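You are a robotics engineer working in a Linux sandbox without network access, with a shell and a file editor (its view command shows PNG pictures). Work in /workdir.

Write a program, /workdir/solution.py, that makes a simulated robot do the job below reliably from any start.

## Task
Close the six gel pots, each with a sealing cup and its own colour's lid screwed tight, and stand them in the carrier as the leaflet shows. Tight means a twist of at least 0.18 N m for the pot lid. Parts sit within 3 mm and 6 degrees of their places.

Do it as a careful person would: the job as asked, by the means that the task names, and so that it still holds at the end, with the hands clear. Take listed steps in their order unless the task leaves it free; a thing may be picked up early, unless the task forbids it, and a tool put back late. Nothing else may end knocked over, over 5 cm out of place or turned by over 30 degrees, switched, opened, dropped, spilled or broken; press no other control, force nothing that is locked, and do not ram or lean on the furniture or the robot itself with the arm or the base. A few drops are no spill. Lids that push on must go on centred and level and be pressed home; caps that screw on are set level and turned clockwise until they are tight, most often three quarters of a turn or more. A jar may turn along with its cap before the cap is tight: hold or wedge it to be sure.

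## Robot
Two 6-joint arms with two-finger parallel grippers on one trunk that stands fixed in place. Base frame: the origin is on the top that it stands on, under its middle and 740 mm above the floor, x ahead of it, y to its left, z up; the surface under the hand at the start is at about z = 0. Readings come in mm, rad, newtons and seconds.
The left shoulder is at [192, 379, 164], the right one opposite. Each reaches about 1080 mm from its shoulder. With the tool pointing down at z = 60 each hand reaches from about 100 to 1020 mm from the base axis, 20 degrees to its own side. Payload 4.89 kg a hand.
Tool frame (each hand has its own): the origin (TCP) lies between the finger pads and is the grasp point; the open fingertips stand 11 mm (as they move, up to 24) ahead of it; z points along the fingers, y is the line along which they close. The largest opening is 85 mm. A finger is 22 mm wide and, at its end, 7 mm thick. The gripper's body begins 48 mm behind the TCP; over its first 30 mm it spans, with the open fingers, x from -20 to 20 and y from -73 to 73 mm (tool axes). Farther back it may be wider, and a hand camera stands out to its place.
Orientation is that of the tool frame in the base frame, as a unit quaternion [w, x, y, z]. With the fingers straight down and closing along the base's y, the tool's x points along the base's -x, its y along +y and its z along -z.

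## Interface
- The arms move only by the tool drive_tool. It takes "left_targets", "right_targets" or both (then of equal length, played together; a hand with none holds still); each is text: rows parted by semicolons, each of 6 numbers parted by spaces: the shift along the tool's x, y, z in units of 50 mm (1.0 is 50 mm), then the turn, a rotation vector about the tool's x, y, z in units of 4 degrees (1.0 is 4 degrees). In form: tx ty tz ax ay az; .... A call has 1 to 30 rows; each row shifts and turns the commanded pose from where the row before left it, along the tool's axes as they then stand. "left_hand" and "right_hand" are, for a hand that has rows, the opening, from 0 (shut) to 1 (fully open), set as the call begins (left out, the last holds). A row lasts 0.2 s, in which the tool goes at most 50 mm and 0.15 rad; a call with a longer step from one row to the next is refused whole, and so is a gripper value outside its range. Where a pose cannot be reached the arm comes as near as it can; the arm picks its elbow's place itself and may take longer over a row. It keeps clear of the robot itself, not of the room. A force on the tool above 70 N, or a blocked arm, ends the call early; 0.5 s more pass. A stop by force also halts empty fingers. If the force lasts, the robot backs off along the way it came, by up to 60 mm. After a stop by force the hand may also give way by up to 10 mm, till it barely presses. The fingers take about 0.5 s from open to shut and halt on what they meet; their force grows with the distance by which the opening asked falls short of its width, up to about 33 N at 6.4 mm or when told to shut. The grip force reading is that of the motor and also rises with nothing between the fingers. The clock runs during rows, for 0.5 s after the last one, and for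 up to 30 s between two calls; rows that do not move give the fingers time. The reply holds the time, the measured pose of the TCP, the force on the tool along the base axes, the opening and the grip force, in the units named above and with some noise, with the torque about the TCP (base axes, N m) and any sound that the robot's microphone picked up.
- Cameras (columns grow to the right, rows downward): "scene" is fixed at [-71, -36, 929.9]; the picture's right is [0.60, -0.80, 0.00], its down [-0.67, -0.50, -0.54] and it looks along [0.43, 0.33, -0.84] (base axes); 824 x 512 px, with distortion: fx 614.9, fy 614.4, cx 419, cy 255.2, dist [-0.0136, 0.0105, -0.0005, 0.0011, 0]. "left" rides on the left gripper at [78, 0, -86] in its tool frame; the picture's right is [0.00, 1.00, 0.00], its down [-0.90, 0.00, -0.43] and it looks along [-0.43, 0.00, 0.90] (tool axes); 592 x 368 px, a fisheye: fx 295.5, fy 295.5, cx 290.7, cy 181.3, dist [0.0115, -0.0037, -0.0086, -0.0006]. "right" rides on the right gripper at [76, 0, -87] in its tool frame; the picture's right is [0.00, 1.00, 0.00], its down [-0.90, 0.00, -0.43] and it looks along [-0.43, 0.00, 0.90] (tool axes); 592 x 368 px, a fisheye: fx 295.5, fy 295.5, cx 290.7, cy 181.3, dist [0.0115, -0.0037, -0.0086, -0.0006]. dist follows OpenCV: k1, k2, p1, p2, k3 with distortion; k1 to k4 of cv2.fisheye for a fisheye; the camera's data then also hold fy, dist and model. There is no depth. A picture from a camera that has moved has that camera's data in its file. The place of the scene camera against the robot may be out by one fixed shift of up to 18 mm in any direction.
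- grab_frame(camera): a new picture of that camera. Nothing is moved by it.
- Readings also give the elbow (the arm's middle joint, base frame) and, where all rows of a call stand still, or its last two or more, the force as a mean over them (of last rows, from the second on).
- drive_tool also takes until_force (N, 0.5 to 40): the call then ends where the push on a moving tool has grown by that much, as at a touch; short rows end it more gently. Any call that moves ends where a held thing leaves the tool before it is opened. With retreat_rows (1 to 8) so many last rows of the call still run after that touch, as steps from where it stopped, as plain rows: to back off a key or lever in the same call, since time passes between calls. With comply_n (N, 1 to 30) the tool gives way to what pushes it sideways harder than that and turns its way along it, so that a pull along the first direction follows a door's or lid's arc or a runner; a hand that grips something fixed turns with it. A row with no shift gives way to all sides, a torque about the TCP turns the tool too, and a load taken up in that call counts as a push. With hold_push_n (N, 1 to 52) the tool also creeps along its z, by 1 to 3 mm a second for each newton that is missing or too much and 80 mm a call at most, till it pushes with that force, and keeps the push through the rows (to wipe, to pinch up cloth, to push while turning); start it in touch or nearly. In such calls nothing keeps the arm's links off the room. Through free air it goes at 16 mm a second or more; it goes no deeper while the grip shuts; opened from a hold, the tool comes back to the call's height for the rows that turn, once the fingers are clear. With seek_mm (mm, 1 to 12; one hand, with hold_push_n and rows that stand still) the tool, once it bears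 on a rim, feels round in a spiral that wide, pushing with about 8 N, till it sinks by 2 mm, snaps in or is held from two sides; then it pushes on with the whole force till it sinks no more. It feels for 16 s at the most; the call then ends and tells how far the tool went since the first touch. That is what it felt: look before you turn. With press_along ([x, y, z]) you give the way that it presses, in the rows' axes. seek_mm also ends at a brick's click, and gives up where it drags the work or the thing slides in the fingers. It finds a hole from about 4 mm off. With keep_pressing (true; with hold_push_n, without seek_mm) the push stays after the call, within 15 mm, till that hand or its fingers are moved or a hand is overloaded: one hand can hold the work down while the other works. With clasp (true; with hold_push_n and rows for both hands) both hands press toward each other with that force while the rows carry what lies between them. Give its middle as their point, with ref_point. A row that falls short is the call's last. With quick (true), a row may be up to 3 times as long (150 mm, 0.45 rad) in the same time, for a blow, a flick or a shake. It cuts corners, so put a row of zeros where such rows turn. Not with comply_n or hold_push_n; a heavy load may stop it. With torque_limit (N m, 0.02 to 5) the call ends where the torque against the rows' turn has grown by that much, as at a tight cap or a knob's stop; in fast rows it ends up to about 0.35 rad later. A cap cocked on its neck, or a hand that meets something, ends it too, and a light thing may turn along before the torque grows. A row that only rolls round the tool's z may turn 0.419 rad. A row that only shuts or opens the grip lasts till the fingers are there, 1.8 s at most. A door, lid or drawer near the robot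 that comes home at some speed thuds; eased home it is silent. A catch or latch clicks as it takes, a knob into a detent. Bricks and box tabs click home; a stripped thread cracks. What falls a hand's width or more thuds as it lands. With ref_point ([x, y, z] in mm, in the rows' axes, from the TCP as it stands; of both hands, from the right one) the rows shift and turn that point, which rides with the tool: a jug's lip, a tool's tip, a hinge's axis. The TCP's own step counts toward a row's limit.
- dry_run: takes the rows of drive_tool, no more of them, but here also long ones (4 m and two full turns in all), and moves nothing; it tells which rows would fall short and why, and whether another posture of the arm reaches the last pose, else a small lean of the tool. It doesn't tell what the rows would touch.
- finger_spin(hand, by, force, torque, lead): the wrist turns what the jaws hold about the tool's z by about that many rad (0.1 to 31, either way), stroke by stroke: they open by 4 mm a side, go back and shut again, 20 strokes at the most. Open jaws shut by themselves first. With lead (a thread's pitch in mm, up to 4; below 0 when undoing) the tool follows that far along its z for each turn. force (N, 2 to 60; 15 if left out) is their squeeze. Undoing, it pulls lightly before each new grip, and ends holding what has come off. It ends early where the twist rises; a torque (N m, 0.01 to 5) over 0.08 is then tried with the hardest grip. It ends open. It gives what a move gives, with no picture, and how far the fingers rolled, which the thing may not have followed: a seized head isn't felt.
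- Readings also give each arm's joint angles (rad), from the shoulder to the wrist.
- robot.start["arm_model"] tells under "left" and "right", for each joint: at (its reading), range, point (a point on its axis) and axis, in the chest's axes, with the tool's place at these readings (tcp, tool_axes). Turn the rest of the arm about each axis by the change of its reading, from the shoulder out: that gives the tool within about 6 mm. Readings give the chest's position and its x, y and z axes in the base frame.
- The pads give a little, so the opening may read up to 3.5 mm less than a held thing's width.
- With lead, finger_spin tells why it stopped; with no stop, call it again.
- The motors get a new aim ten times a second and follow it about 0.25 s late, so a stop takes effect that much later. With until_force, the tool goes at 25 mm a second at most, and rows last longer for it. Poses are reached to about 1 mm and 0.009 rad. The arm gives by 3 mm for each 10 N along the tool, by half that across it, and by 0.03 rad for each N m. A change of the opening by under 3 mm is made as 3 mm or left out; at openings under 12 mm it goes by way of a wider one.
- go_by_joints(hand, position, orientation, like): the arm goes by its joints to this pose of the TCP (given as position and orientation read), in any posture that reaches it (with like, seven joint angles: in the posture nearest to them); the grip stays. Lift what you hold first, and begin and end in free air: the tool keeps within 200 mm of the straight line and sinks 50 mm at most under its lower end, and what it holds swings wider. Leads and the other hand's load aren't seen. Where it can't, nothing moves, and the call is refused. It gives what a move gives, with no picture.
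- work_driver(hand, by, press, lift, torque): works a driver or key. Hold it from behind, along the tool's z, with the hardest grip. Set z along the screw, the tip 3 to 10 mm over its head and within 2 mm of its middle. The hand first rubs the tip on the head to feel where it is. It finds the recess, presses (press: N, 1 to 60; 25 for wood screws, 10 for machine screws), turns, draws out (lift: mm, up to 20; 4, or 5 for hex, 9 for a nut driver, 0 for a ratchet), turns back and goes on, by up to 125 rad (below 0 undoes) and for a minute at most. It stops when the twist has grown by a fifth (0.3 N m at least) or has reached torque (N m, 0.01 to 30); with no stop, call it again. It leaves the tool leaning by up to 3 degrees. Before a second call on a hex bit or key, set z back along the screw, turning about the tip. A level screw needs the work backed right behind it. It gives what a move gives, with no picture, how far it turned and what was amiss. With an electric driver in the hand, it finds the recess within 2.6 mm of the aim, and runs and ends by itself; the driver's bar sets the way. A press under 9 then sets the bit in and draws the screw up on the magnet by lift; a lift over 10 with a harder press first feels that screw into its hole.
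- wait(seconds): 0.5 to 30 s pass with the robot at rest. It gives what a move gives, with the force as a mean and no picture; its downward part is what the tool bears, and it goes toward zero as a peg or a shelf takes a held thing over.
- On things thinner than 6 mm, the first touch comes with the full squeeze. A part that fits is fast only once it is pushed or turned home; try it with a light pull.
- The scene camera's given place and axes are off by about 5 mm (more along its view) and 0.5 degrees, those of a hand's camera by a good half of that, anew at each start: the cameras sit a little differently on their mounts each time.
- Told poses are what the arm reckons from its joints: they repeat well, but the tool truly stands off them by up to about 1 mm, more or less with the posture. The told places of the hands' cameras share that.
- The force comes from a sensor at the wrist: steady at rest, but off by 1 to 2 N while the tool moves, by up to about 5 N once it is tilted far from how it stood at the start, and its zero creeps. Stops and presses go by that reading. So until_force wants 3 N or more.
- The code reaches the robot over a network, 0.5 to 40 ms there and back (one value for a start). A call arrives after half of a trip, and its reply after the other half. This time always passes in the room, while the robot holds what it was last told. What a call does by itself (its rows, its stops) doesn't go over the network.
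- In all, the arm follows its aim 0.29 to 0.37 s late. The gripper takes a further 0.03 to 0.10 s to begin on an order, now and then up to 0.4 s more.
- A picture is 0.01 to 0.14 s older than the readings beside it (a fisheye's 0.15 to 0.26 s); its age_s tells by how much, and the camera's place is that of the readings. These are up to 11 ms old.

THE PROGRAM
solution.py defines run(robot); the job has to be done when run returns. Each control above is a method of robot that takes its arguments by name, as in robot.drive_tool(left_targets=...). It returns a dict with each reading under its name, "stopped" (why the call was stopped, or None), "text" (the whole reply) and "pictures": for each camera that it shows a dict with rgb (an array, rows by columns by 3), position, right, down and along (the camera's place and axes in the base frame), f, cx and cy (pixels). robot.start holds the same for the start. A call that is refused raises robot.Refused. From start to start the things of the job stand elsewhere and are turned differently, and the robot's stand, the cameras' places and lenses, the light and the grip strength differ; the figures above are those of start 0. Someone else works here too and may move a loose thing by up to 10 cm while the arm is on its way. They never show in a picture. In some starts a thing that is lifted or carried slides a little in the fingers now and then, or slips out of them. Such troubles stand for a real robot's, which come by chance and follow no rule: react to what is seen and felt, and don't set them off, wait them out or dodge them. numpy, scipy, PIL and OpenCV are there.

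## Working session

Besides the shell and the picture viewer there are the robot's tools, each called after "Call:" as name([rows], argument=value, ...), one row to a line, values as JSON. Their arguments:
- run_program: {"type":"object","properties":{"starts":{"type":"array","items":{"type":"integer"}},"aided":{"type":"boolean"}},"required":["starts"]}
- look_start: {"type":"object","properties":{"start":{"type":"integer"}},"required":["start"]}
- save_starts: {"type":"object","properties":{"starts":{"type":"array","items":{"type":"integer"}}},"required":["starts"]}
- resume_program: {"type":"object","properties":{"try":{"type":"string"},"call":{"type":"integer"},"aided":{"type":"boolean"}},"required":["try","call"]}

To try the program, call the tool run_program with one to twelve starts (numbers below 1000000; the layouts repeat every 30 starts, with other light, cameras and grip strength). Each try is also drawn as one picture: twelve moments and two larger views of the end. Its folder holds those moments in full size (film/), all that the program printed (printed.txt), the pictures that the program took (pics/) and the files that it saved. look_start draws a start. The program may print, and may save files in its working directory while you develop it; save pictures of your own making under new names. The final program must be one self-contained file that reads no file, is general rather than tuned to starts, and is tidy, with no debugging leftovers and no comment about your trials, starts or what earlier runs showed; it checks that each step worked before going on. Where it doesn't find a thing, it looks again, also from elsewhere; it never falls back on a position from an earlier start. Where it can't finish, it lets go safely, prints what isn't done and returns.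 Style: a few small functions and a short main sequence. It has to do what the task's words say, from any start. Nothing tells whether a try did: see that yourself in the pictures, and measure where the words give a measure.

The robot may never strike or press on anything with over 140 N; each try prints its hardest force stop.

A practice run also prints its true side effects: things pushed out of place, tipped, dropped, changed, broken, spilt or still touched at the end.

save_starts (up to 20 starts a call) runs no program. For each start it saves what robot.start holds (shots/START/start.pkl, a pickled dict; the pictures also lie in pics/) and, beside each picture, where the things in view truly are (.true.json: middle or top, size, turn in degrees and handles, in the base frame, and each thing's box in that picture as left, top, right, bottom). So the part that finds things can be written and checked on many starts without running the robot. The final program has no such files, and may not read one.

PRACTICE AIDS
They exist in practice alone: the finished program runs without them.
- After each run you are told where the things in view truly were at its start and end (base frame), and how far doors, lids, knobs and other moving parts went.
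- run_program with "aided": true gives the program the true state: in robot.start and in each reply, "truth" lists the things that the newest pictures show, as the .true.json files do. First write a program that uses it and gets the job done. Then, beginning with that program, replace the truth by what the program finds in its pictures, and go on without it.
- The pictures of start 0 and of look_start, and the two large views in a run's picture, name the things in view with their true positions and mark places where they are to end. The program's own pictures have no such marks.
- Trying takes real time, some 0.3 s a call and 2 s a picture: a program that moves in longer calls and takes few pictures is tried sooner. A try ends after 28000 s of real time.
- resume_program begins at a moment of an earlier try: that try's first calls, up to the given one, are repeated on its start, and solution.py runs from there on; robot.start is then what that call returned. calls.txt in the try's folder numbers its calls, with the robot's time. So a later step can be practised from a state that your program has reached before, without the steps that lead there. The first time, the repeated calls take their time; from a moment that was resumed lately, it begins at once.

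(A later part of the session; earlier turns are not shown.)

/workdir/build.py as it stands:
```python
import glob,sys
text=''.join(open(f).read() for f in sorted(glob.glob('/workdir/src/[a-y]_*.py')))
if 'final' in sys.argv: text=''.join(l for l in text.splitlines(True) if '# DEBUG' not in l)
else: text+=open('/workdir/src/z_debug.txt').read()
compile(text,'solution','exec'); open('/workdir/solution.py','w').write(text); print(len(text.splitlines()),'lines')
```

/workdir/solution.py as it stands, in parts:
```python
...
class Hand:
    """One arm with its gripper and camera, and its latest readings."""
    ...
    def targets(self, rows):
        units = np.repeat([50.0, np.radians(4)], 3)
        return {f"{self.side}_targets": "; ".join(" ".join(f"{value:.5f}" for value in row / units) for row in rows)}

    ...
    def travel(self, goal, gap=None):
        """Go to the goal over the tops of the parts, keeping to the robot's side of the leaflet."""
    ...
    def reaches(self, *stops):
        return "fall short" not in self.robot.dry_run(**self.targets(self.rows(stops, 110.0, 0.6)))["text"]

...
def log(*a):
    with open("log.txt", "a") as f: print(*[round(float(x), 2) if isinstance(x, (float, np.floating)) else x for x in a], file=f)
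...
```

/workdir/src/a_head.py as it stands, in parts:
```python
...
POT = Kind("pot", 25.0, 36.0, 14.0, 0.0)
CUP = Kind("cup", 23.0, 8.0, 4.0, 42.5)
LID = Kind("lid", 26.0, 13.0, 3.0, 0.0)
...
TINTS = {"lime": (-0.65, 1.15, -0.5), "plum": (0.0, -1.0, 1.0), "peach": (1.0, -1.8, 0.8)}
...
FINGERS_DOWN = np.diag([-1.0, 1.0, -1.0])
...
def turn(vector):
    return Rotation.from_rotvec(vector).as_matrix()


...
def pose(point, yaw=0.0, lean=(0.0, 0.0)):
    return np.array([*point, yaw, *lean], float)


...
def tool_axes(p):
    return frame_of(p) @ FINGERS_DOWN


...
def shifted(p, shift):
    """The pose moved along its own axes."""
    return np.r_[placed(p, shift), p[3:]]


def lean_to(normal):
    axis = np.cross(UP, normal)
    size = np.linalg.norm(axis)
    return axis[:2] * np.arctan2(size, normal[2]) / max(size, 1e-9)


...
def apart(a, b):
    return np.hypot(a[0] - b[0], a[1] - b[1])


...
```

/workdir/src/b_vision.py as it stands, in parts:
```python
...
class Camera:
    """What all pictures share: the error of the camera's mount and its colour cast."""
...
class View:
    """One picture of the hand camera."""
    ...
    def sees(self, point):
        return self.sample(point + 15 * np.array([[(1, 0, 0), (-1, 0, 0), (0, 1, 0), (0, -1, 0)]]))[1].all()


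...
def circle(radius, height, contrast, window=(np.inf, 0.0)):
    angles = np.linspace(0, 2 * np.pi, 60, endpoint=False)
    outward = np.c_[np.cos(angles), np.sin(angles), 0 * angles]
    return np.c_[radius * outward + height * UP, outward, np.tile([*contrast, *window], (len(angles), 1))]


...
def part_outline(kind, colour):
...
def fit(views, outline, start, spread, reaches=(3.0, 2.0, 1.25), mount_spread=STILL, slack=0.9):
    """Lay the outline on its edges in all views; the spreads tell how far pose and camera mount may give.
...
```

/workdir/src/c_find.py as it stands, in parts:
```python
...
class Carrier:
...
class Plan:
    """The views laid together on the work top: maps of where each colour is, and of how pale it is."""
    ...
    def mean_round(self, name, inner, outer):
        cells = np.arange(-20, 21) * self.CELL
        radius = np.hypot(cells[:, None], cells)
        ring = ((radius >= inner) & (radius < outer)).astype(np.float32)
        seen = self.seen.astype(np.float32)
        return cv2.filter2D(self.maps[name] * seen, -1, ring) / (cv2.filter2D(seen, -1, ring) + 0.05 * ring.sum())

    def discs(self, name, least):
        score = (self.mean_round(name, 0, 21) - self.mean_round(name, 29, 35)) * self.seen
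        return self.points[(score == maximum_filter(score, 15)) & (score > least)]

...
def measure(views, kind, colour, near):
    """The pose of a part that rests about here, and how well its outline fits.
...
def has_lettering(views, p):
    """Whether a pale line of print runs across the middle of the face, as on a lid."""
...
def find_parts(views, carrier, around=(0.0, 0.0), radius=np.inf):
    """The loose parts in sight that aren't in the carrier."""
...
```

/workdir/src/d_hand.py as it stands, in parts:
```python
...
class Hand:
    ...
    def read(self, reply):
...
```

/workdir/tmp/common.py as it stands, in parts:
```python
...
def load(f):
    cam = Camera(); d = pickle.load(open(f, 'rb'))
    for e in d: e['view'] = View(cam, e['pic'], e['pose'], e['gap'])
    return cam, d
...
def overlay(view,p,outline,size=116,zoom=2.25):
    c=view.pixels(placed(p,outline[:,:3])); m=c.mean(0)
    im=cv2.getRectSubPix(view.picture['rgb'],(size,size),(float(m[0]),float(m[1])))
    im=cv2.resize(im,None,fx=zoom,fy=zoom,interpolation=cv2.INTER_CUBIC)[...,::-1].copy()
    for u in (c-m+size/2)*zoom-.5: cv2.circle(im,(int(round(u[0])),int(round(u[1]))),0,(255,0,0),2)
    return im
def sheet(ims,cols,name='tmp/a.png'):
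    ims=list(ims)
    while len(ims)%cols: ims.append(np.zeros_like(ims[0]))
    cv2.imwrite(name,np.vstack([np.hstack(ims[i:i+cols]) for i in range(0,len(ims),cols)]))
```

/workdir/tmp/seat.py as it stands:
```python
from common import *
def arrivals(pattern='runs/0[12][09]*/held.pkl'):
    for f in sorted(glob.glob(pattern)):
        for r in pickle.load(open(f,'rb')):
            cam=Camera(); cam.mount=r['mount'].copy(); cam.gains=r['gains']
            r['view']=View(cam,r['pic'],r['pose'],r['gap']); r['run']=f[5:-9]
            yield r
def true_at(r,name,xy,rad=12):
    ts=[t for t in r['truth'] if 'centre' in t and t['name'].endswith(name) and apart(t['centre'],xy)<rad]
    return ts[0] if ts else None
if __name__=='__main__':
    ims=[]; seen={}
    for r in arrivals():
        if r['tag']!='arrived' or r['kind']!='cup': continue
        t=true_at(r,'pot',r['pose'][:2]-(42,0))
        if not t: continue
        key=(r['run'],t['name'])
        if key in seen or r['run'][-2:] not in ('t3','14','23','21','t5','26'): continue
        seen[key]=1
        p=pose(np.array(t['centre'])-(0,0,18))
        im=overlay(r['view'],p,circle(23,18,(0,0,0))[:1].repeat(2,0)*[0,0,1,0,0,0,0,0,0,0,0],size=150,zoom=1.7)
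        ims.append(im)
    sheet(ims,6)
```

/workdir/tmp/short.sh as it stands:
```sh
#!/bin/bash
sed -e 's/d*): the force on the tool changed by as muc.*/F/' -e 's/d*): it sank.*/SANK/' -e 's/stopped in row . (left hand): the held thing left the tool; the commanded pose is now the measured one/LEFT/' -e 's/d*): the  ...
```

View /workdir/tmp/a.png

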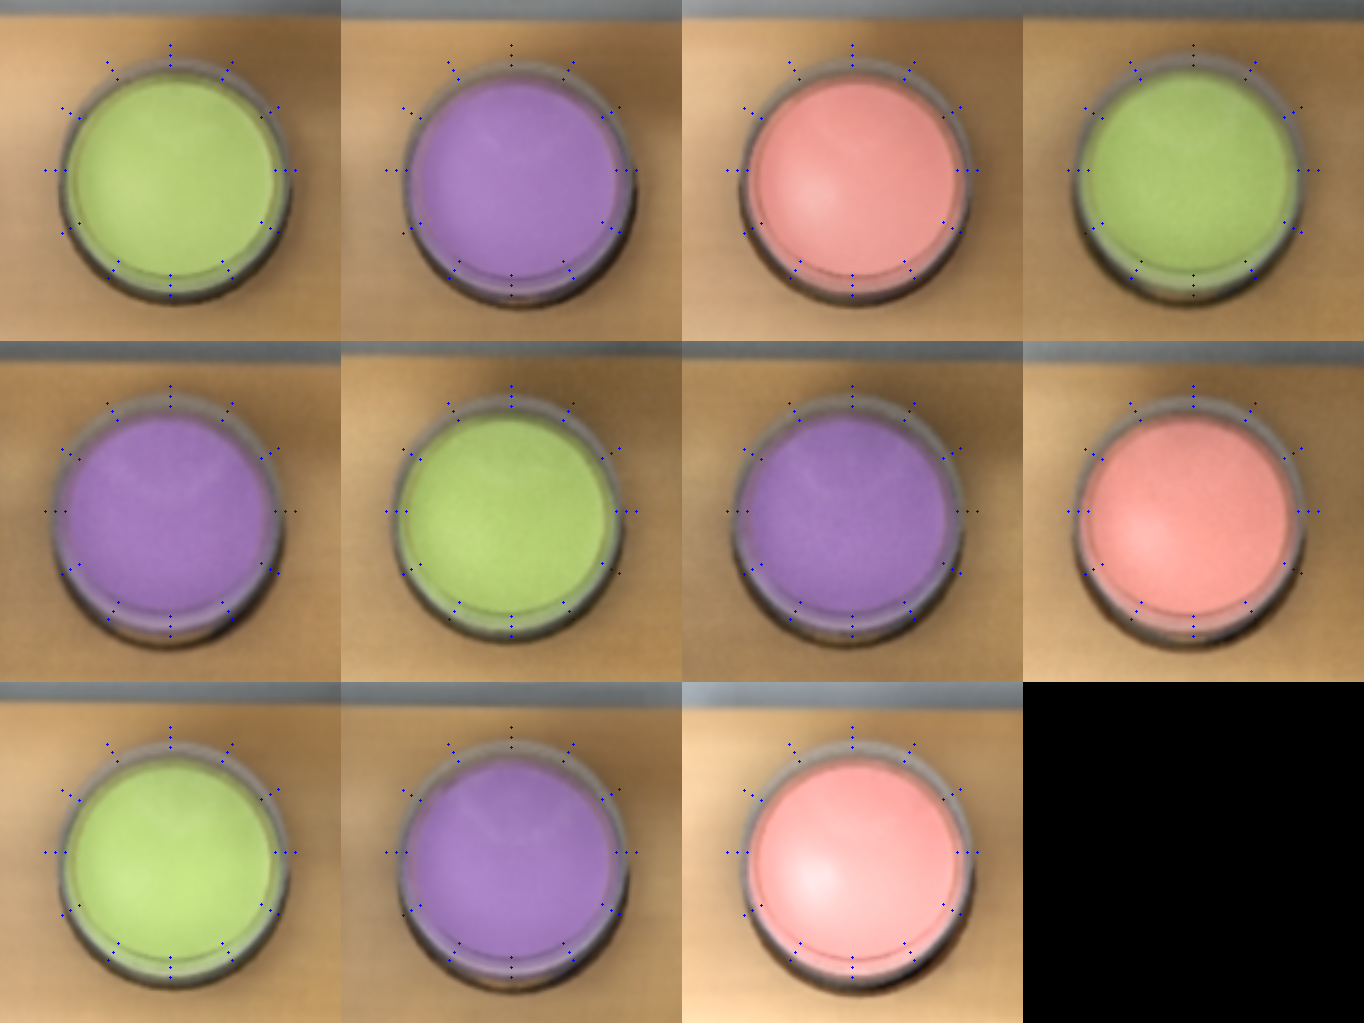

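```bash
cd /workdir && cat > tmp/seat3.py <<'E'
from seat import *
R=[r for r in arrivals() if r['tag']=='arrived']
bias={}
for r in R:
    if r['kind']=='lid':
        t=true_at(r,'cup',r['pose'][:2]-(42,0),4)
        if not t: continue
        c=np.r_[t['centre'][:2],14.0]; o=part_outline(CUP,'white'); o[:,2]+=29
        p,s=fit([r['view']],o,pose(c),(1.5,1.5,0,0,0,0),(3,2,1.25),slack=1.5)
        bias.setdefault(r['run'],[]).append(p[:2]-c[:2])
for k in bias: print(k,np.mean(bias[k],0),np.std(bias[k],0))
GREY=(-0.7,0.0,0.7)
def far(o): return o[o[:,3]>-0.1]
cands=dict(
 old=lambda c:part_outline(POT,c),
 gel=lambda c:circle(22.7,24,TINTS[c]),
 gel22=lambda c:circle(22.2,24,TINTS[c]),
 rim=lambda c:far(circle(23,36,GREY)),
 rim225=lambda c:far(circle(22.5,36,GREY)),
 both=lambda c:np.vstack([circle(22.7,24,TINTS[c]),far(circle(23,36,GREY))]),
 both2=lambda c:np.vstack([circle(22.4,24,TINTS[c]),far(circle(22.7,36,GREY))]),
)
rng=np.random.default_rng(0)
for name,fn in cands.items():
    E={};S=[]
    for r in R:
        if r['kind']!='cup' or r['run'] not in bias: continue
        t=true_at(r,'pot',r['pose'][:2]-(42,0),4)
        if not t: continue
        col=t['name'].split()[0]; c=np.r_[t['centre'][:2],14.0]
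        p,s=fit([r['view']],fn(col),pose(c+np.r_[rng.uniform(-1.3,1.3,2),0]),(1.5,1.5,0,0,0,0),(3,2,1.25),slack=1.5)
        E.setdefault(col,[]).append(p[:2]-c[:2]-np.mean(bias[r['run']],0)); S.append(s)
    print(name,'share',np.min(S).round(2),np.mean(S).round(2),*[(c,np.mean(e,0),np.std(e,0)) for c,e in E.items()])
E
python tmp/seat3.py | sed 's/array//g'
```

```text
019_start0 [ 0.04 -0.52] [0.17 0.28]
020_start1 [ 0.54 -1.11] [0.27 0.27]
020_start10 [-0.17  0.37] [0.31 0.31]
020_start16 [1.23 0.33] [0.27 0.36]
020_start2 [ 1.17 -1.34] [0.28 0.27]
020_start21 [-1.08  0.04] [0.61 0.42]
020_start24 [0.13 0.43] [0.32 0.32]
020_start26 [ 1.35 -0.27] [0.43 0.17]
020_start3 [0.56 0.6 ] [0.37 0.38]
020_start5 [-0.31 -0.44] [0.32 0.22]
020_start9 [-1.64  0.44] [0.2  0.24]
old share 0.45 0.67 ('lime', ([-1.26,  0.93]), ([1.06, 0.7 ])) ('plum', ([-1.53,  0.63]), ([1.3 , 1.04])) ('peach', ([-1.44,  1.14]), ([1.32, 0.76]))
gel share 0.33 0.69 ('lime', ([-0.01,  0.24]), ([0.54, 0.39])) ('plum', ([-0.46,  1.17]), ([0.58, 0.57])) ('peach', ([-0.15,  0.6 ]), ([0.64, 0.53]))
gel22 share 0.17 0.76 ('lime', ([-0.03,  1.08]), ([0.46, 0.43])) ('plum', ([-0.1 ,  1.07]), ([0.66, 0.97])) ('peach', ([0.03, 1.37]), ([0.57, 0.7 ]))
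rim share 1.0 1.0 ('lime', ([-0.4 , -0.15]), ([0.35, 0.25])) ('plum', ([-0.12,  0.09]), ([0.41, 0.35])) ('peach', ([-0.14,  0.33]), ([0.36, 0.42]))
rim225 share 0.74 0.97 ('lime', ([ 0.21, -0.16]), ([0.35, 0.24])) ('plum', ([0.36, 0.16]), ([0.91, 0.42])) ('peach', ([0.46, 0.32]), ([0.35, 0.42]))
both share 0.6 0.74 ('lime', ([-0.21, -0.1 ]), ([0.39, 0.25])) ('plum', ([-0.31,  0.42]), ([0.5 , 0.31])) ('peach', ([-0.07,  0.37]), ([0.31, 0.43]))
both2 share 0.42 0.67 ('lime', ([-0.03, -0.05]), ([0.4 , 0.28])) ('plum', ([0.05, 0.82]), ([0.49, 0.43])) ('peach', ([0.26, 0.44]), ([0.35, 0.48]))
```

```bash
cd /workdir && cat runs/020_start3/pics/$(ls runs/020_start3/pics | sed -n 9p); echo; cat > tmp/pics.py <<'E'
from common import *
import json,os
def run_views(run):
    R=pickle.load(open(f'runs/{run}/held.pkl','rb')); r=R[0]
    cam=Camera(); cam.mount=r['mount'].copy(); cam.gains=r['gains']
    pic=r['pic']; A0=np.array([pic[n] for n in ('right','down','along')],float); T0=tool_axes(r['pose'])
    loc=(np.array(pic['position'])-r['pose'][:3])@T0; rel=A0@T0
    out={}
    for f in sorted(glob.glob(f'runs/{run}/pics/*_left.json'),key=lambda f:int(os.path.basename(f).split('_')[0])):
        j=json.load(open(f)); j['rgb']=cv2.imread(f[:-4]+'png')[...,::-1].copy(); j['position']=np.array(j['position'])
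        A=np.array([j[n] for n in ('right','down','along')],float); T=np.linalg.inv(A)@rel
        T=Rotation.from_matrix(T).as_matrix(); lean=lean_to(-T[:,2]); up=turn([*lean,0]).T@T@FINGERS_DOWN
        p=pose(j['position']-T@loc,np.arctan2(up[1,0],up[0,0]),lean)
        v=View(cam,j,p,85 if p[2]>120 else 60); v.pose=p; out[int(os.path.basename(f).split('_')[0])]=v
    return cam,out
if __name__=='__main__':
    cam,V=run_views(sys.argv[1])
    print(' '.join('%d:%s'%(k,np.round(v.pose[:3]).astype(int).tolist()) for k,v in V.items() if int(sys.argv[2])<=k<=int(sys.argv[3]) and v.pose[2]<200).replace(', ',','))
E
python tmp/pics.py 020_start3 130 330
```

```text
{"position": [224.6, 640.6, 366.1], "right": [-0.0, 1.0, -0.0015], "down": [0.903, 0.0007, 0.4295], "along": [0.4295, -0.0013, -0.903], "f": 295.5, "cx": 290.7, "cy": 181.3, "fy": 295.5, "dist": [0.0115, -0.0037, -0.0086, -0.0006], "model": "fisheye", "age_s": 0.227}
132:[314,632,151] 135:[362,558,151] 138:[377,620,93] 143:[377,620,44] 146:[379,223,106] 163:[329,727,150] 165:[390,662,149] 169:[392,726,86] 173:[392,726,36] 177:[382,301,107] 186:[313,632,151] 188:[362,555,149] 191:[377,617,92] 195:[376,617,44] 199:[380,223,107] 215:[315,628,151] 217:[363,550,150] 220:[377,613,93] 223:[317,627,149] 225:[362,550,151] 227:[275,598,149] 229:[320,520,151] 246:[270,600,150] 248:[319,524,150] 264:[274,599,150] 266:[320,523,150] 284:[274,596,148] 286:[321,520,150] 302:[276,598,146] 304:[319,522,150] 307:[317,573,93] 312:[317,573,43] 315:[380,222,105] 323:[249,215,150] 325:[173,165,150] 328:[231,159,84]
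```

```bash
cd /workdir && cat > tmp/p2.py <<'E'
from pics import *
cam,V=run_views('020_start3')
ims=[]
for ks in ((227,229),(246,248),(302,304)):
    vs=[V[k] for k in ks]; plan=Plan(vs,18.0)
    score = (plan.mean_round('plum', 0, 21) - plan.mean_round('plum', 29, 35)) * plan.seen
    pts=plan.discs('plum',.3); print(pts,score.max())
    for pt in pts:
      if apart(pt,(315,573))<30:
        for kind in (LID,POT):
            p,s=measure(vs,kind,'plum',pt); print(kind.name,p,s,has_lettering(vs,p))
        for v in vs: ims.append(overlay(v,pose((315,573,8)),circle(22.7,24,(0,0,0))[::2]))
sheet(ims,6)
E
python tmp/p2.py
```

```text
[[326. 572.  18.]
 [376. 138.  18.]
 [432. 188.  18.]
 [648. 376.  18.]] 0.8385687
lid [326.26 570.01  -0.42   0.     0.     0.  ] 0.5333333333333333 False
pot [316.21 573.31   6.86   0.     0.04   0.02] 0.8333333333333334 False
[[326. 572.  18.]
 [376. 140.  18.]
 [432. 188.  18.]
 [650. 376.  18.]] 0.87565297
lid [327.46 569.58  -2.     0.     0.     0.  ] 0.575 False
pot [316.97 573.12   6.25   0.     0.04  -0.  ] 0.8348623853211009 False
[[326. 572.  18.]
 [374. 136.  18.]
 [434. 186.  18.]
 [650. 374.  18.]] 0.8292679
lid [317.63 572.94  12.45   0.     0.04   0.13] 0.65 False
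pot [316.07 572.45   6.93   0.     0.     0.03] 0.7264150943396226 False
```

View /workdir/tmp/a.png

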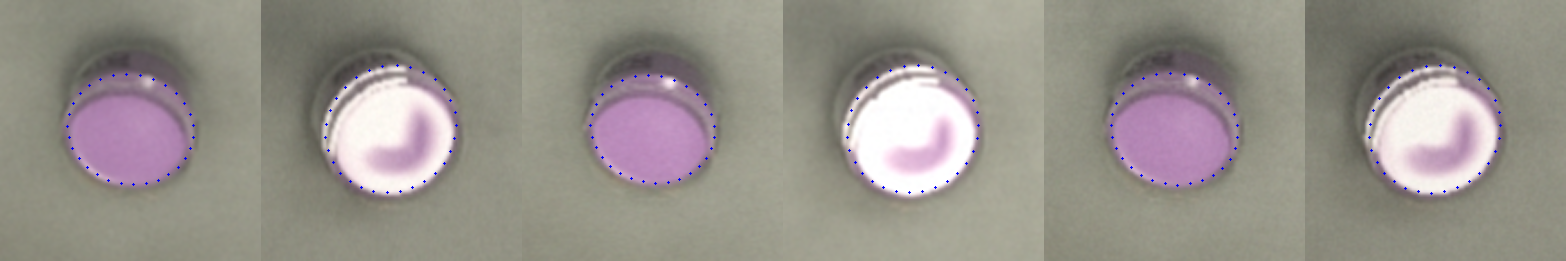

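```bash
cd /workdir && cat > tmp/p3.py <<'E'
from pics import *
cam,V=run_views('020_start3')
car=Carrier(pose((369.4,300.5,24)),['plum','lime','peach'])
for ks in ((223,225),(227,229),(246,248),(264,266),(284,286),(302,304)):
    vs=[V[k] for k in ks]
    print(ks,[(str(p),p.pose) for p in find_parts(vs,car,(316,573),60)])
    pt=np.array([326,572,18.])
    print([v.sees(pt) for v in vs],[ (k.name,measure(vs[::-1],k,'plum',pt),) for k in (LID,POT)])
E
python tmp/p3.py | sed 's/array//g'
```

```text
(223, 225) [('plum pot', ([317.52, 570.87,   1.39,   0.  ,   0.  ,   0.  ]))]
[np.True_, np.True_] [('lid', (([322.66, 567.6 ,  -1.12,   0.  ,   0.  ,   0.  ]), np.float64(0.4583333333333333))), ('pot', (([317.52, 570.88,   1.41,   0.  ,   0.  ,   0.  ]), np.float64(0.6106194690265486)))]
(227, 229) []
[np.True_, np.True_] [('lid', (([326.26, 570.01,  -0.42,   0.  ,   0.  ,   0.  ]), np.float64(0.5333333333333333))), ('pot', (([316.21, 573.31,   6.86,   0.  ,   0.04,   0.02]), np.float64(0.8333333333333334)))]
(246, 248) []
[np.True_, np.True_] [('lid', (([327.46, 569.58,  -2.  ,   0.  ,   0.  ,   0.  ]), np.float64(0.575))), ('pot', (([316.97, 573.12,   6.25,   0.  ,   0.04,  -0.  ]), np.float64(0.8348623853211009)))]
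(264, 266) []
[np.True_, np.True_] [('lid', (([317.26, 572.74,  12.64,   0.  ,  -0.02,   0.15]), np.float64(0.6083333333333333))), ('pot', (([317.06, 571.9 ,   5.91,   0.  ,   0.  ,   0.  ]), np.float64(0.6727272727272727)))]
(284, 286) []
[np.True_, np.True_] [('lid', (([317.3 , 572.86,  12.18,   0.  ,  -0.04,   0.14]), np.float64(0.65))), ('pot', (([316.89, 572.03,   5.92,   0.  ,   0.  ,   0.  ]), np.float64(0.7129629629629629)))]
(302, 304) [('plum pot', ([316.07, 572.45,   6.93,   0.  ,   0.  ,   0.03]))]
[np.True_, np.True_] [('lid', (([317.63, 572.94,  12.45,   0.  ,   0.04,   0.13]), np.float64(0.65))), ('pot', (([316.07, 572.45,   6.93,   0.  ,   0.  ,   0.03]), np.float64(0.7264150943396226)))]
```

```bash
cd /workdir && cat > tmp/seat4.py <<'E'
from seat import *
R=[r for r in arrivals() if r['tag']=='arrived']
GREY=(-0.7,0.0,0.7)
def far(o): return o[o[:,3]>-0.1]
E={}
for r in R:
    K=dict(pot=POT,cup=CUP,lid=LID)[r['kind']]
    exp=shifted(r['pose'],r['offset']); th=true_at(r,r['kind'],exp[:2],8)
    if not th or abs(th['centre'][2]-exp[2]-K.height/2)>5: continue
    if K is POT:
        es=np.zeros(2)
    else:
        t=true_at(r,'pot' if K is CUP else 'cup',r['pose'][:2]-(42,0),4)
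        if not t: continue
        c=np.r_[t['centre'][:2],14.0]
        if K is CUP: o=far(circle(22.8,36,GREY))
        else: o=part_outline(CUP,'white'); o[:,2]+=29
        p,s=fit([r['view']],o,pose(c),(1.5,1.5,0,0,0,0),(3,2,1.25),slack=1.5); es=p[:2]-c[:2]
    o=part_outline(K,r['colour'])
    E.setdefault((K.name,'none'),[]).append(np.r_[es-(exp[:2]-th['centre'][:2]),1])
    opts=[('xy',o,(1.5,1.5,0,0,0,0)),('xyz',o,(1.5,1.5,1.5,0,0,0))]
    for name,o,sp in opts:
        q,s=fit([r['view']],o,exp,sp,(3,2,1.25),slack=1.5)
        E.setdefault((K.name,name),[]).append(np.r_[es-(q[:2]-th['centre'][:2]),s])
for k,e in E.items(): e=np.array(e); print(k,len(e),e.mean(0),e.std(0),np.abs(e[:,:2]).max(0),np.sort(e[:,2])[:4])
E
python tmp/seat4.py
```

```text
('pot', 'none') 78 [-0.08 -0.04  1.  ] [0.98 0.39 0.  ] [2.13 1.14] [1. 1. 1. 1.]
('pot', 'xy') 78 [-0.2  -0.2   0.74] [0.93 0.97 0.12] [2.04 2.33] [0.46 0.46 0.49 0.5 ]
('pot', 'xyz') 78 [ 1.51 -0.21  0.84] [1.71 0.91 0.1 ] [8.63 2.06] [0.58 0.64 0.65 0.66]
('cup', 'none') 120 [0.19 0.16 1.  ] [0.5  0.84 0.  ] [1.36 2.24] [1. 1. 1. 1.]
('cup', 'xy') 120 [-0.1   0.11  0.9 ] [0.46 0.46 0.06] [1.82 1.21] [0.6  0.79 0.8  0.81]
('cup', 'xyz') 120 [0.16 0.1  0.92] [0.46 0.46 0.05] [1.48 1.18] [0.71 0.81 0.81 0.82]
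('lid', 'none') 41 [ 0.67 -0.31  1.  ] [0.6  0.73 0.  ] [1.95 1.87] [1. 1. 1. 1.]
('lid', 'xy') 41 [ 0.54 -0.07  0.95] [0.47 0.46 0.06] [1.4  1.12] [0.68 0.82 0.86 0.87]
('lid', 'xyz') 41 [ 0.81 -0.09  0.95] [0.65 0.47 0.05] [3.91 1.12] [0.78 0.81 0.84 0.86]
```

```bash
cd /workdir && python - <<'E'
import glob,re,numpy as np
rows=[]
for f in sorted(glob.glob('runs/0[12][09]_*/log.txt')):
    if '010' in f: continue
    L=open(f).read().split('\ngrasp ')
    for b in L:
        if 'cup touch' not in b: continue
        num=lambda s:[float(x) for x in re.findall(r'-?\d+\.?\d*',s)]
        seat=num(re.search(r'row (\[.*?\])',b).group(1)); t=re.search(r'shares.*pot(\[.*?\])',b)
        low=num(re.search(r'lowered (\[.*?\])',b).group(1)); so=re.search(r'sought (\[.*?\])',b)
        touch=num(re.search(r'cup touch (\[.*?\])',b).group(1))
        pr=[(num(m[0])[2],num(m[1])[2]) for m in re.findall(r'pressed \d+ (\[.*?\]) (\[.*?\])',b)]
        print(f[9:-8].ljust(8),np.round(np.array(seat)-num(t.group(1))[:2],1) if t else None,'low',low[2],'seek',num(so.group(1))[2] if so else '-','touch',touch[2],' '.join('%d:%.1f'%p for p in pr))
E
```

```text
start0   [-0.7  0.4] low 3.1 seek - touch 3.7 15:1.3 23:0.1 33:-0.2
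start0   [-0.6  0.8] low 3.4 seek - touch 3.9 13:2.3 23:1.2 32:-0.0
start0   [-0.8  0.1] low 2.9 seek - touch 4.0 18:1.3 23:1.2 33:-0.1
start0   [-1.6  1.1] low 5.4 seek 3.0 touch 5.7 15:3.1 22:3.5 32:-0.0 40:-0.2
start0   [-0.8  0.6] low 4.6 seek - touch 5.7 13:5.3 23:3.4 33:-0.1 42:-0.3
start0   [-0.6  0.7] low 4.4 seek - touch 5.4 13:3.4 24:3.3 33:-0.4 41:-0.6
start1   [-0.5 -0.2] low 5.1 seek 4.0 touch 5.2 13:3.2 26:-0.1 31:-0.2
start1   [-1.   0.4] low 3.3 seek - touch 3.6 14:1.3 22:-0.1 33:-0.3
start1   [-3.  -0.4] low 6.4 seek 3.5 touch 2.8 15:2.0 24:-0.1 31:-0.3
start1   [-1.5  0.4] low 3.5 seek - touch 0.2 14:-0.2
start1   [-0.8  0.1] low 3.4 seek - touch 3.8 13:2.8 22:-0.0 32:-0.2
start1   [0.2 0.9] low 5.2 seek 2.6 touch 5.3 13:4.6 22:4.6 33:-0.3 41:-0.5
start10  [-0.9  1.8] low 3.3 seek - touch 1.9 13:0.2 24:-0.2
start10  [-1.2  1.1] low 5.1 seek 2.0 touch 4.2 13:0.2 24:-0.2
start10  [-0.2  1.5] low 3.4 seek - touch 3.6 13:3.1 24:0.5 31:-0.4
start10  [-3.3  2.2] low 6.3 seek 2.3 touch 2.7 14:0.2 24:-0.2
start10  [-0.6  2.3] low 5.1 seek 3.7 touch 5.4 13:4.7 22:-0.2 33:-0.6
start10  [-0.8  2.1] low 5.2 seek 2.6 touch 5.3 14:5.0 24:3.3 33:-0.3 42:-0.5
start14  [-2.8  1.1] low 3.8 seek - touch 1.8 14:-0.4 22:-0.5
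start14  [-3.4  1.3] low 6.6 seek 3.0 touch 0.2 15:-0.0
start16  [-2.2  0.3] low 3.1 seek - touch 3.1 14:1.9 22:0.5 32:-0.6
start16  [-2.1  1. ] low 3.6 seek - touch 2.8 14:0.6 22:-0.6
start16  [-1.3  1.3] low 2.8 seek - touch 3.0 13:2.5 23:0.8 33:-0.7
start16  [-0.5  2. ] low 4.7 seek - touch 5.1 13:4.0 22:1.7 32:-0.4 40:-0.6
start16  [-1.6  0.4] low 6.6 seek 1.9 touch -0.3 14:-0.8
start16  [-2.  1.] low 6.7 seek 2.4 touch -0.2 15:-0.5
start2   [ 1.1 -0.7] low 3.4 seek - touch 4.0 13:2.2 22:0.2 33:-0.1
start2   [-2.4 -1. ] low 4.3 seek - touch 7.1 13:6.8 22:6.7 4:0.6 4:0.6
start2   [-0.8 -0.3] low 4.9 seek - touch 5.5 13:5.2 22:0.2 34:-0.1
start2   [-1.8 -0.9] low 4.9 seek - touch 3.3 13:1.4 22:0.8 33:0.1
start2   [0.4 0.6] low 3.0 seek - touch 4.2 13:3.1 24:0.2 32:-0.0
start2   [ 0.2 -0.1] low 3.3 seek - touch 3.7 13:1.4 22:0.3 31:0.2
start21  [-2.9  1.2] low 5.2 seek 3.2 touch 5.0 13:4.5 23:3.2 33:-0.7 41:-0.9
start21  [-2.2  1.4] low 5.4 seek 3.1 touch 5.0 16:4.6 24:-0.4 32:-0.5
start21  [-5.5  0.3] low 5.9 seek 2.8 touch 7.4 15:6.3 22:6.6 32:-1.7 42:-2.3
start21  [-2.2  1.9] low 5.0 seek - touch 5.2 14:4.7 24:4.0 32:-0.4 41:-0.7
start21  [-1.6  1.1] low 3.7 seek - touch 3.7 13:0.8 24:-0.8
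start21  [-5.6  0.2] low 4.1 seek - touch 6.5 13:5.6 24:-6.9 31:-7.4
start23  [-1.1  1.3] low 2.8 seek - touch 3.5 13:2.6 23:1.4 33:-0.1 41:-0.3
start23  [-0.5  3.1] low 4.6 seek - touch 5.3 13:4.8 24:2.6 32:-0.1 41:-0.4
start23  [-3.1  1.1] low 4.7 seek - touch 7.7 13:6.5 22:5.9 33:5.7 6:-0.0 6:-0.0
start24  [-0.8  2. ] low 3.0 seek - touch 3.2 13:2.0 24:0.9 33:-0.5
start24  [-0.9  1.6] low 5.1 seek 3.9 touch 2.4 13:0.3 22:0.1
start24  [-0.7  2. ] low 5.1 seek 3.0 touch 4.9 14:3.9 22:0.5 34:-1.0
start24  [-0.6  2.4] low 4.9 seek - touch 5.3 14:4.8 23:4.0 32:-0.6 41:-0.9
start24  [-3.  2.] low 4.1 seek - touch 3.3 14:-0.3 23:-0.8
start24  [-2.9  2.5] low 6.2 seek 2.4 touch 5.9 14:-0.4 22:-0.6
start26  [0.8 0.5] low 3.8 seek - touch 3.7 13:2.9 23:0.7 31:-0.2
start26  [0.4 1.1] low 5.1 seek 2.8 touch 0.8 14:0.2
start26  [ 0.6 -2. ] low 5.3 seek 3.0 touch 5.3 13:4.9 22:3.4 33:-0.3 41:-0.5
start26  [0.4 1.2] low 5.6 seek 2.5 touch 5.8 13:5.0 22:4.9 32:-0.3 40:-0.4
start26  [0.5 1.5] low 5.2 seek 2.0 touch -0.1 14:-0.5
start26  [1.  1.7] low 3.7 seek - touch 3.9 14:1.1 22:-0.1
start3   [0.  2.3] low 5.0 seek 2.1 touch 0.1 13:-0.7
start3   [0.  1.6] low 4.9 seek - touch 4.9 13:2.5 22:-0.3 33:-0.6
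start3   [0.3 2.3] low 5.3 seek 2.0 touch 4.8 13:4.4 22:1.2 31:-1.2
start3   [-0.2  2.5] low 5.2 seek 1.8 touch 1.8 13:-0.8 22:-0.6
start3   [-2.7  1.8] low 6.5 seek 2.5 touch -0.4 14:-0.8
start3   [-3.1  1.3] low 3.8 seek - touch 7.6 17:6.1 22:4.9 33:1.1 41:-8.4
start5   [-1.3  0.9] low 5.1 seek 3.1 touch 5.2 15:4.8 23:3.2 32:-0.4 41:-0.6
start5   [-0.7  0.3] low 3.3 seek - touch 3.6 14:2.8 24:-0.1 33:-0.3
start5   [-0.9 -1.3] low 5.0 seek - touch 5.4 13:4.9 24:-0.1 31:-0.3
start5   [-3.3  1.6] low 3.6 seek - touch 8.0 13:6.6 23:-0.5 31:-0.7
start5   [-3.7 -0.7] low 5.5 seek 3.7 touch 0.3 13:-0.2
start5   [-1.2  0.9] low 3.6 seek - touch 4.0 14:2.2 22:1.2 33:-0.4
start9   [-1.4  1.4] low 5.4 seek 3.5 touch 5.1 13:4.7 24:4.6 33:-0.4 41:-0.6
start9   [-4.4  0.5] low 4.5 seek - touch 4.9 13:3.3 24:-0.3 32:-0.4
start9   [-4.3  2.2] low 6.6 seek 1.5 touch 1.3 15:-0.1 23:-0.8
start9   [-2.8  2.3] low 5.0 seek 3.2 touch 5.0 14:4.5 22:3.2 33:-0.4 42:-0.5
start9   [-2.4  2.8] low 3.0 seek - touch 2.8 15:0.8 24:-0.3
start9   [-2.1  2.3] low 5.0 seek 3.0 touch 4.9 14:4.5 22:2.2 31:-0.6 42:-0.8
```

```bash
cd /workdir && tmp/short.sh runs/020_start9/log.txt | grep -vE "true|in hand" | awk '/white cup/{exit} 1' | tail -14; echo; tmp/short.sh runs/020_start10/log.txt | grep -B3 -A6 DROPPED | grep -vE "true|in hand|twist" | cut -c1-130; grep -h "twist" runs/020_start*/log.txt | python -c "
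import sys,re,numpy as np
L=[l.split() for l in sys.stdin]; out=[];cur=[]
for l in L:
    if l[2]=='0.12' and cur: out.append(cur);cur=[]
    cur.append('%s/%s:%s%s'%(l[1],l[2],l[4],'T' if 'torque' in l else ''))
out.append(cur)
print(len(out))
for c in out:
    if len(c)!=3 or not c[1].endswith('T') or not 195<int(c[1].split(':')[1][:-1])<240 or int(c[2].split(':')[1].rstrip('T'))>6: print(c)
print(sorted(sum(int(x.split(':')[1].rstrip('T')) for x in c) for c in out))
"
```

```text
 seat lime pot in the near row [335.3 300.9] -hole [-0.3 0.1] shares 0.95 0.97 
 lowered [-0.3 0.4 0.4] [-0.7 1.1 0.5] F
grasp peach pot [532.2 557.9 5.3] [ 0. 11.7] att [0. 0. 0.] 0.98 pot[537. 558. 23.]t13
 !stop LEFT [456.8 554.8 88.2] 0.0
 set down peach pot [459.3 555. ] [ 0. -0.2 44.8] 0.0
 not there or out of reach None
grasp peach pot [474.7 557.3 8.1] [0. 0.] att [0. 0. 0.] 0.94 pot[476. 557. 26.]
 !stop LEFT [475.1 557.5 86.9] 0.0
 seat peach pot in the near row [335.2 378.6] -hole [-0.4 0.1] shares 1.0 0.95 
 DROPPED [378. 379.1 105.7] 0.0 [('pot', [476.0, 558.0, 26.0], 0), ('cup', [225.0, 591.0, 12.0], 0), ('pot', [415.0, 378.0, 32.0], 0), ('cup', [217.0, 103.0, 12.0], 0), (
survey [1, 6, 6]
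grasp peach pot [473.9 557.3 8.9] [0. 0.] att [0. 0. 0.] 0.94 pot[476. 558. 26.]
 seat peach pot in the near row [335.3 378.7] -hole [-0.4 0.1] shares 0.96 0.88 
 lowered [-0.2 -0.6 0.4] [-0.5 0.7 0.7] F

grasp plum pot [374.5 520.5 8. ] [0. 0.] att [0. 0. 0.] 0.98 pot[375. 520. 26.]
 !stop LEFT [373.6 520.5 86.5] 0.0
 seat plum pot in the near row [336.5 122.5] -hole [-0.2 0.1] shares 1.0 0.9 
 DROPPED [378.4 122.5 106.5] 0.0 [('pot', [531.0, 473.0, 24.0], 16), ('cup', [230.0, 398.0, 12.0], 0), ('pot', [415.0, 278.0, 32.0
survey [5, 6, 5]
 not there or out of reach None
grasp plum pot [374.9 519.8 8. ] [0. 0.] att [0. 0. 0.] 0.96 pot[375. 519. 26.]
 seat plum pot in the near row [336.5 122.7] -hole [-0.2 0.3] shares 0.95 0.88 
--
grasp lime lid [374.9 -49.9 8. ] [0. 0.] att [0. 0. 0.] 1.0 lid[375. -50. 15.]
 !stop LEFT [375. -50.3 77.1] 4.9
 seat lime pot in the near row [338.6 200.2] -hole [-0.2 -0.1] shares 0.94 1.0 pot[339. 200. 32.] cup[339. 200. 47.]
 DROPPED [381. 199.5 106.5] 0.0 [('pot', [340.0, 279.0, 32.0], 0), ('cup', [418.0, 277.0, 47.0], 0), ('pot', [418.0, 277.0, 32.0],
survey [0, 0, 4]
grasp lime lid [375.4 -46.3 8. ] [0. 0.] att [0. 0. 0.] 1.0 lid[376. -46. 15.]
 seat lime pot in the near row [338.6 200.2] -hole [-0.2 0. ] shares 0.92 1.0 pot[339. 200. 32.] cup[339. 200. 47.]
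 lowered [0.5 0. 5.2] [-0.1 -0.5 1.4] F
56
[442, 445, 447, 448, 448, 448, 449, 449, 451, 451, 451, 451, 451, 452, 452, 453, 453, 453, 453, 453, 454, 454, 454, 454, 454, 454, 454, 454, 454, 455, 455, 455, 455, 455, 455, 455, 455, 456, 456, 456, 456, 456, 457, 457, 457, 457, 457, 457, 457, 458, 458, 458, 458, 458, 459, 460]
```

```bash
cd /workdir && ls shots | wc -l; ls shots/0 shots/0/pics; python - <<'E'
import json,glob,numpy as np
P=[]
for s in range(30):
    T={}
    for f in glob.glob(f'shots/{s}/pics/*.true.json'):
        j=json.load(open(f))
        for t in (j if isinstance(j,list) else j.get('things',[])):
            if 'centre' in t and t['name'].split()[-1] in('pot','cup','lid'): T[tuple(t['centre'])]=t
    for c,t in T.items(): P.append((s,t['name'],*c,t.get('tilt',0)))
print(len(P))
d=lambda p,b:np.hypot(p[2]-60,p[3]-b)
print('near left base',[(p[0],p[1][-3:],p[2],p[3],round(d(p,420))) for p in sorted(P,key=lambda p:d(p,420))[:8]])
print('near right base',[(p[0],p[1][-3:],p[2],p[3],round(d(p,-420))) for p in sorted(P,key=lambda p:d(p,-420))[:8]])
print('far x',[(p[0],p[1][-3:],p[2],p[3]) for p in sorted(P,key=lambda p:-p[2])[:8]])
print('far x near leaflet',[(p[0],p[1][-3:],p[2],p[3]) for p in sorted([p for p in P if 60<p[3]<560],key=lambda p:-p[2])[:10]])
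print('far y',[(p[0],p[1][-3:],p[2],p[3]) for p in sorted(P,key=lambda p:-p[3])[:5]])
E
```

```text
40
shots/0:
pics
start.pkl

shots/0/pics:
000_left.json
000_left.png
000_left.true.json
000_right.json
000_right.png
000_right.true.json
000_scene.json
000_scene.png
000_scene.true.json
480
near left base [(16, 'cup', 204.0, 441.0, 146), (22, 'cup', 202.0, 464.0, 149), (8, 'cup', 206.0, 456.0, 150), (5, 'cup', 197.0, 484.0, 151), (7, 'cup', 203.0, 488.0, 158), (28, 'cup', 207.0, 485.0, 161), (19, 'cup', 211.0, 477.0, 161), (20, 'cup', 211.0, 486.0, 165)]
near right base [(10, 'lid', 193.0, -203.0, 255), (26, 'lid', 252.0, -142.0, 338), (14, 'lid', 258.0, -130.0, 351), (28, 'lid', 235.0, -112.0, 354), (10, 'cup', 225.0, -104.0, 356), (20, 'cup', 244.0, -72.0, 394), (21, 'cup', 239.0, -65.0, 398), (8, 'lid', 268.0, -77.0, 401)]
far x [(14, 'pot', 603.0, 672.0), (4, 'pot', 599.0, 538.0), (18, 'pot', 598.0, 586.0), (26, 'pot', 593.0, 648.0), (21, 'pot', 587.0, 613.0), (17, 'pot', 584.0, 662.0), (22, 'pot', 583.0, 621.0), (12, 'pot', 568.0, 624.0)]
far x near leaflet [(4, 'pot', 599.0, 538.0), (9, 'pot', 537.0, 558.0), (10, 'pot', 531.0, 473.0), (19, 'pot', 518.0, 558.0), (5, 'pot', 499.0, 423.0), (14, 'pot', 498.0, 441.0), (23, 'pot', 497.0, 344.0), (27, 'pot', 496.0, 482.0), (12, 'pot', 492.0, 531.0), (16, 'lid', 492.0, 133.0)]
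far y [(25, 'pot', 388.0, 762.0), (13, 'pot', 425.0, 760.0), (4, 'pot', 443.0, 752.0), (8, 'pot', 437.0, 749.0), (5, 'pot', 486.0, 737.0)]
```

```bash
cd /workdir && python build.py && cat >> solution.py <<'E'

def run(robot):
    right, hand = Hand(robot, "right"), Hand(robot, "left")
    def grid():
        for y in (-120, -160, -200, -240, -280, -320):
            line = ""
            for x in (130, 160, 190, 220, 260, 300, 400, 500):
                line += " " + "".join("x" if hand.reaches(pose((x, y, 100), np.radians(a)), pose((x, y, 28), np.radians(a))) else "." for a in (-90, -45, 0, 45))
            print(y, line)
    right.travel(pose((380.0, -440.0, 330.0)))
    hand.travel(pose((300.0, -60.0, 150.0)))
    print(robot.dry_run(**hand.targets(hand.rows([pose((193, -203, 80)), pose((193, -203, 25))], 110.0, 0.6)))["text"][:600])
    grid()
    right.travel(pose((200.0, -780.0, 380.0), -1.2))
    print(right.pose, right.joints)
    grid()
E
```

```text
891 lines
```

Call:
run_program(starts=[10], aided=true)

```text
start 10: the program ran to its end; ended at 22 s after 389 calls; force stops 0; side effects: none; picture: runs/021_start10/film.png
truly, at the start (base frame, mm): peach gel pot middle [531.0, 473.0, 24.0], turned -37.0 degrees; sealing cup middle [230.0, 398.0, 12.0], turned -163.0 degrees; peach gel pot middle [375.0, 450.0, 26.0], turned -90.0 degrees; sealing cup middle [225.0, -104.0, 12.0], turned -99.0 degrees; lime gel pot middle [453.0, 558.0, 26.0], turned -97.0 degrees; sealing cup middle [233.0, 546.0, 12.0], turned -99.0 degrees; lime gel pot middle [375.0, 380.0, 26.0], turned -115.0 degrees; sealing cup middle [215.0, 42.0, 12.0], turned 42.0 degrees; plum gel pot middle [450.0, 450.0, 26.0], turned -90.0 degrees; sealing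 cup middle [304.0, 401.0, 12.0], turned -84.0 degrees; plum gel pot middle [375.0, 520.0, 26.0], turned -65.0 degrees; sealing cup middle [299.0, 27.0, 12.0], turned -13.0 degrees; pot lid middle [450.0, -50.0, 15.0], turned -90.0 degrees; pot lid middle [193.0, -203.0, 7.0], turned -168.0 degrees; pot lid middle [480.0, 27.0, 15.0], turned 59.0 degrees; pot lid middle [375.0, -50.0, 15.0], turned -90.0 degrees
truly, at the end (base frame, mm): sealing cup middle [230.0, 398.0, 12.0], turned -163.0 degrees; peach gel pot middle [375.0, 450.0, 26.0], turned -90.0 degrees; sealing cup middle [225.0, -104.0, 12.0], turned -99.0 degrees; lime gel pot middle [453.0, 558.0, 26.0], turned -97.0 degrees; sealing cup middle [233.0, 546.0, 12.0], turned -99.0 degrees; lime gel pot middle [375.0, 380.0, 26.0], turned -115.0 degrees; sealing cup middle [215.0, 42.0, 12.0], turned 42.0 degrees; plum gel pot middle [450.0, 450.0, 26.0], turned -90.0 degrees; sealing cup middle [304.0, 401.0, 12.0], turned -84.0 degrees; plum gel pot middle [375.0, 520.0, 26.0], turned -65.0 degrees; sealing cup middle [299.0, 27.0, 12.0], turned -13.0 degrees; pot lid middle [450.0, -50.0, 15.0], turned -90.0 degrees; pot lid middle [480.0, 27.0, 15.0], turned 59.0 degrees; pot lid middle [375.0, -50.0, 15.0], turned -90.0 degrees; pot lid middle [526.0, -77.0, 13.0], turned -37.0 degrees; pot lid middle [375.0, 20.0, 15.0], turned -90.0 degrees
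left hand would fall short: row 2, 3 (row 2: the arm would meet the other arm; short by 28.0 mm and 0.0 rad; no clear posture reaches the last pose from here; it does with the tool turned by [-0.192, 0.192, 0.0] rad about the base axes)
-120  xxxx xxxx xxxx xxxx xxxx xxxx xxxx xxxx
-160  .... .... xxx. xxx. xxxx xxxx xxxx xxxx
-200  .... .... .... x... xxx. xxxx xxxx xxxx
-240  .... .... .... .... .... xxxx xxxx xxxx
-280  .... .... .... .... .... xx.x xxxx xxxx
-320  .... .... .... .... .... xx.x xxxx xxxx
[ 200.8 -780.6  380.2   -1.2    0.    -0. ] [-1.6 -0.3  0.   1.7  1.4  1.6 -0.4]
-120  xxxx xxxx xxxx xxxx xxxx xxxx xxxx xxxx
-160  xxxx xxxx xxxx xxxx xxxx xxxx xxxx xxxx
-200  xxxx xxxx xxxx xxxx xxxx xxxx xxxx xxxx
-240  xxxx xxxx xxxx xxxx xxxx xxxx xxxx xxxx
-280  x... .... .... .... .... xxx. xxxx xxxx
-320  .... .... .... .... .... .... xxxx xxxx
```

View /workdir/runs/021_start10/film.png

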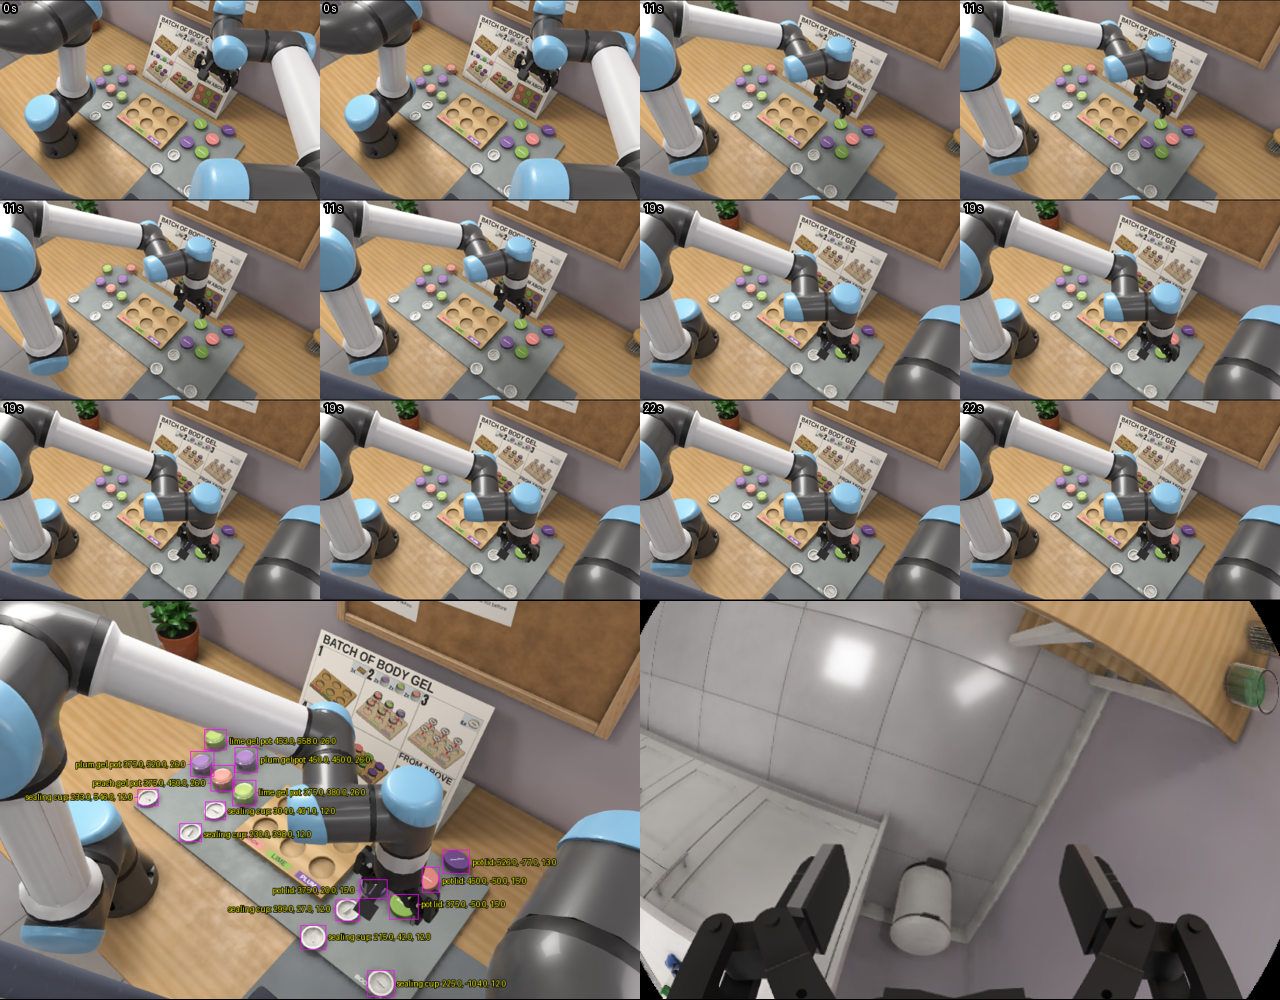

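```bash
cd /workdir && python - <<'E'
import pickle,numpy as np
np.set_printoptions(precision=0,suppress=True)
for s in range(0,40,1):
    d=pickle.load(open(f'shots/{s}/start.pkl','rb'))
    print(s,np.array(d['left_position']),np.array(d['right_position']),np.round(d['left_orientation'],2).tolist()!=[0,0,1,0] and d['left_orientation'] or '',end=' | ')
E
```

```text
0 [350. 900. 300.] [386.  50. 306.]  | 1 [350. 896. 303.] [385.  53. 303.]  | 2 [344. 521. 352.] [474.   3. 287.]  | 3 [207. 922. 354.] [474.  22. 310.]  | 4 [208. 916. 310.] [561.   6. 307.]  | 5 [429. 485. 310.] [466.  91. 319.]  | 6 [350. 896. 296.] [473.  31. 266.]  | 7 [391. 464. 259.] [472.  53. 273.]  | 8 [341. 528. 311.] [388.  24. 348.]  | 9 [378. 479. 310.] [385.  48. 343.]  | 10 [151. 794. 340.] [475.   7. 288.]  | 11 [207. 923. 258.] [472.  53. 252.]  | 12 [431. 479. 317.] [472.  56. 285.]  | 13 [207. 923. 272.] [474.  26. 291.]  | 14 [350. 900. 303.] [385.  51. 354.]  | 15 [369. 484. 292.] [475.  12. 261.]  | 16 [415. 493. 343.] [471.  62. 251.]  | 17 [350. 901. 311.] [561.  10. 306.]  | 18 [208. 914. 297.] [472.  55. 280.]  | 19 [207. 922. 264.] [467.  83. 304.]  | 20 [208. 920. 315.] [467.  84. 349.]  | 21 [350. 894. 293.] [475.   5. 297.]  | 22 [208. 913. 340.] [388.   6. 340.]  | 23 [207. 921. 304.] [473.  39. 270.]  | 24 [208. 911. 298.] [474.  16. 266.]  | 25 [206. 923. 286.] [475.  11. 287.]  | 26 [207. 913. 313.] [472.  45. 250.]  | 27 [392. 516. 354.] [385.  53. 321.]  | 28 [207. 917. 306.] [473.  42. 262.]  | 29 [350. 898. 293.] [386.  46. 332.]  | 30 [351. 886. 257.] [384.  60. 305.]  | 31 [350. 900. 259.] [385.  57. 327.]  | 32 [207. 922. 289.] [386.  36. 349.]  | 33 [207. 919. 299.] [388.   2. 348.]  | 34 [207. 926. 290.] [385.  55. 336.]  | 35 [394. 477. 298.] [387.  37. 347.]  |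 36 [347. 537. 336.] [474.  19. 283.]  | 37 [340. 492. 288.] [471.  58. 284.]  | 38 [344. 508. 339.] [384.  55. 286.]  | 39 [351. 888. 282.] [387.  37. 314.]  | 
```

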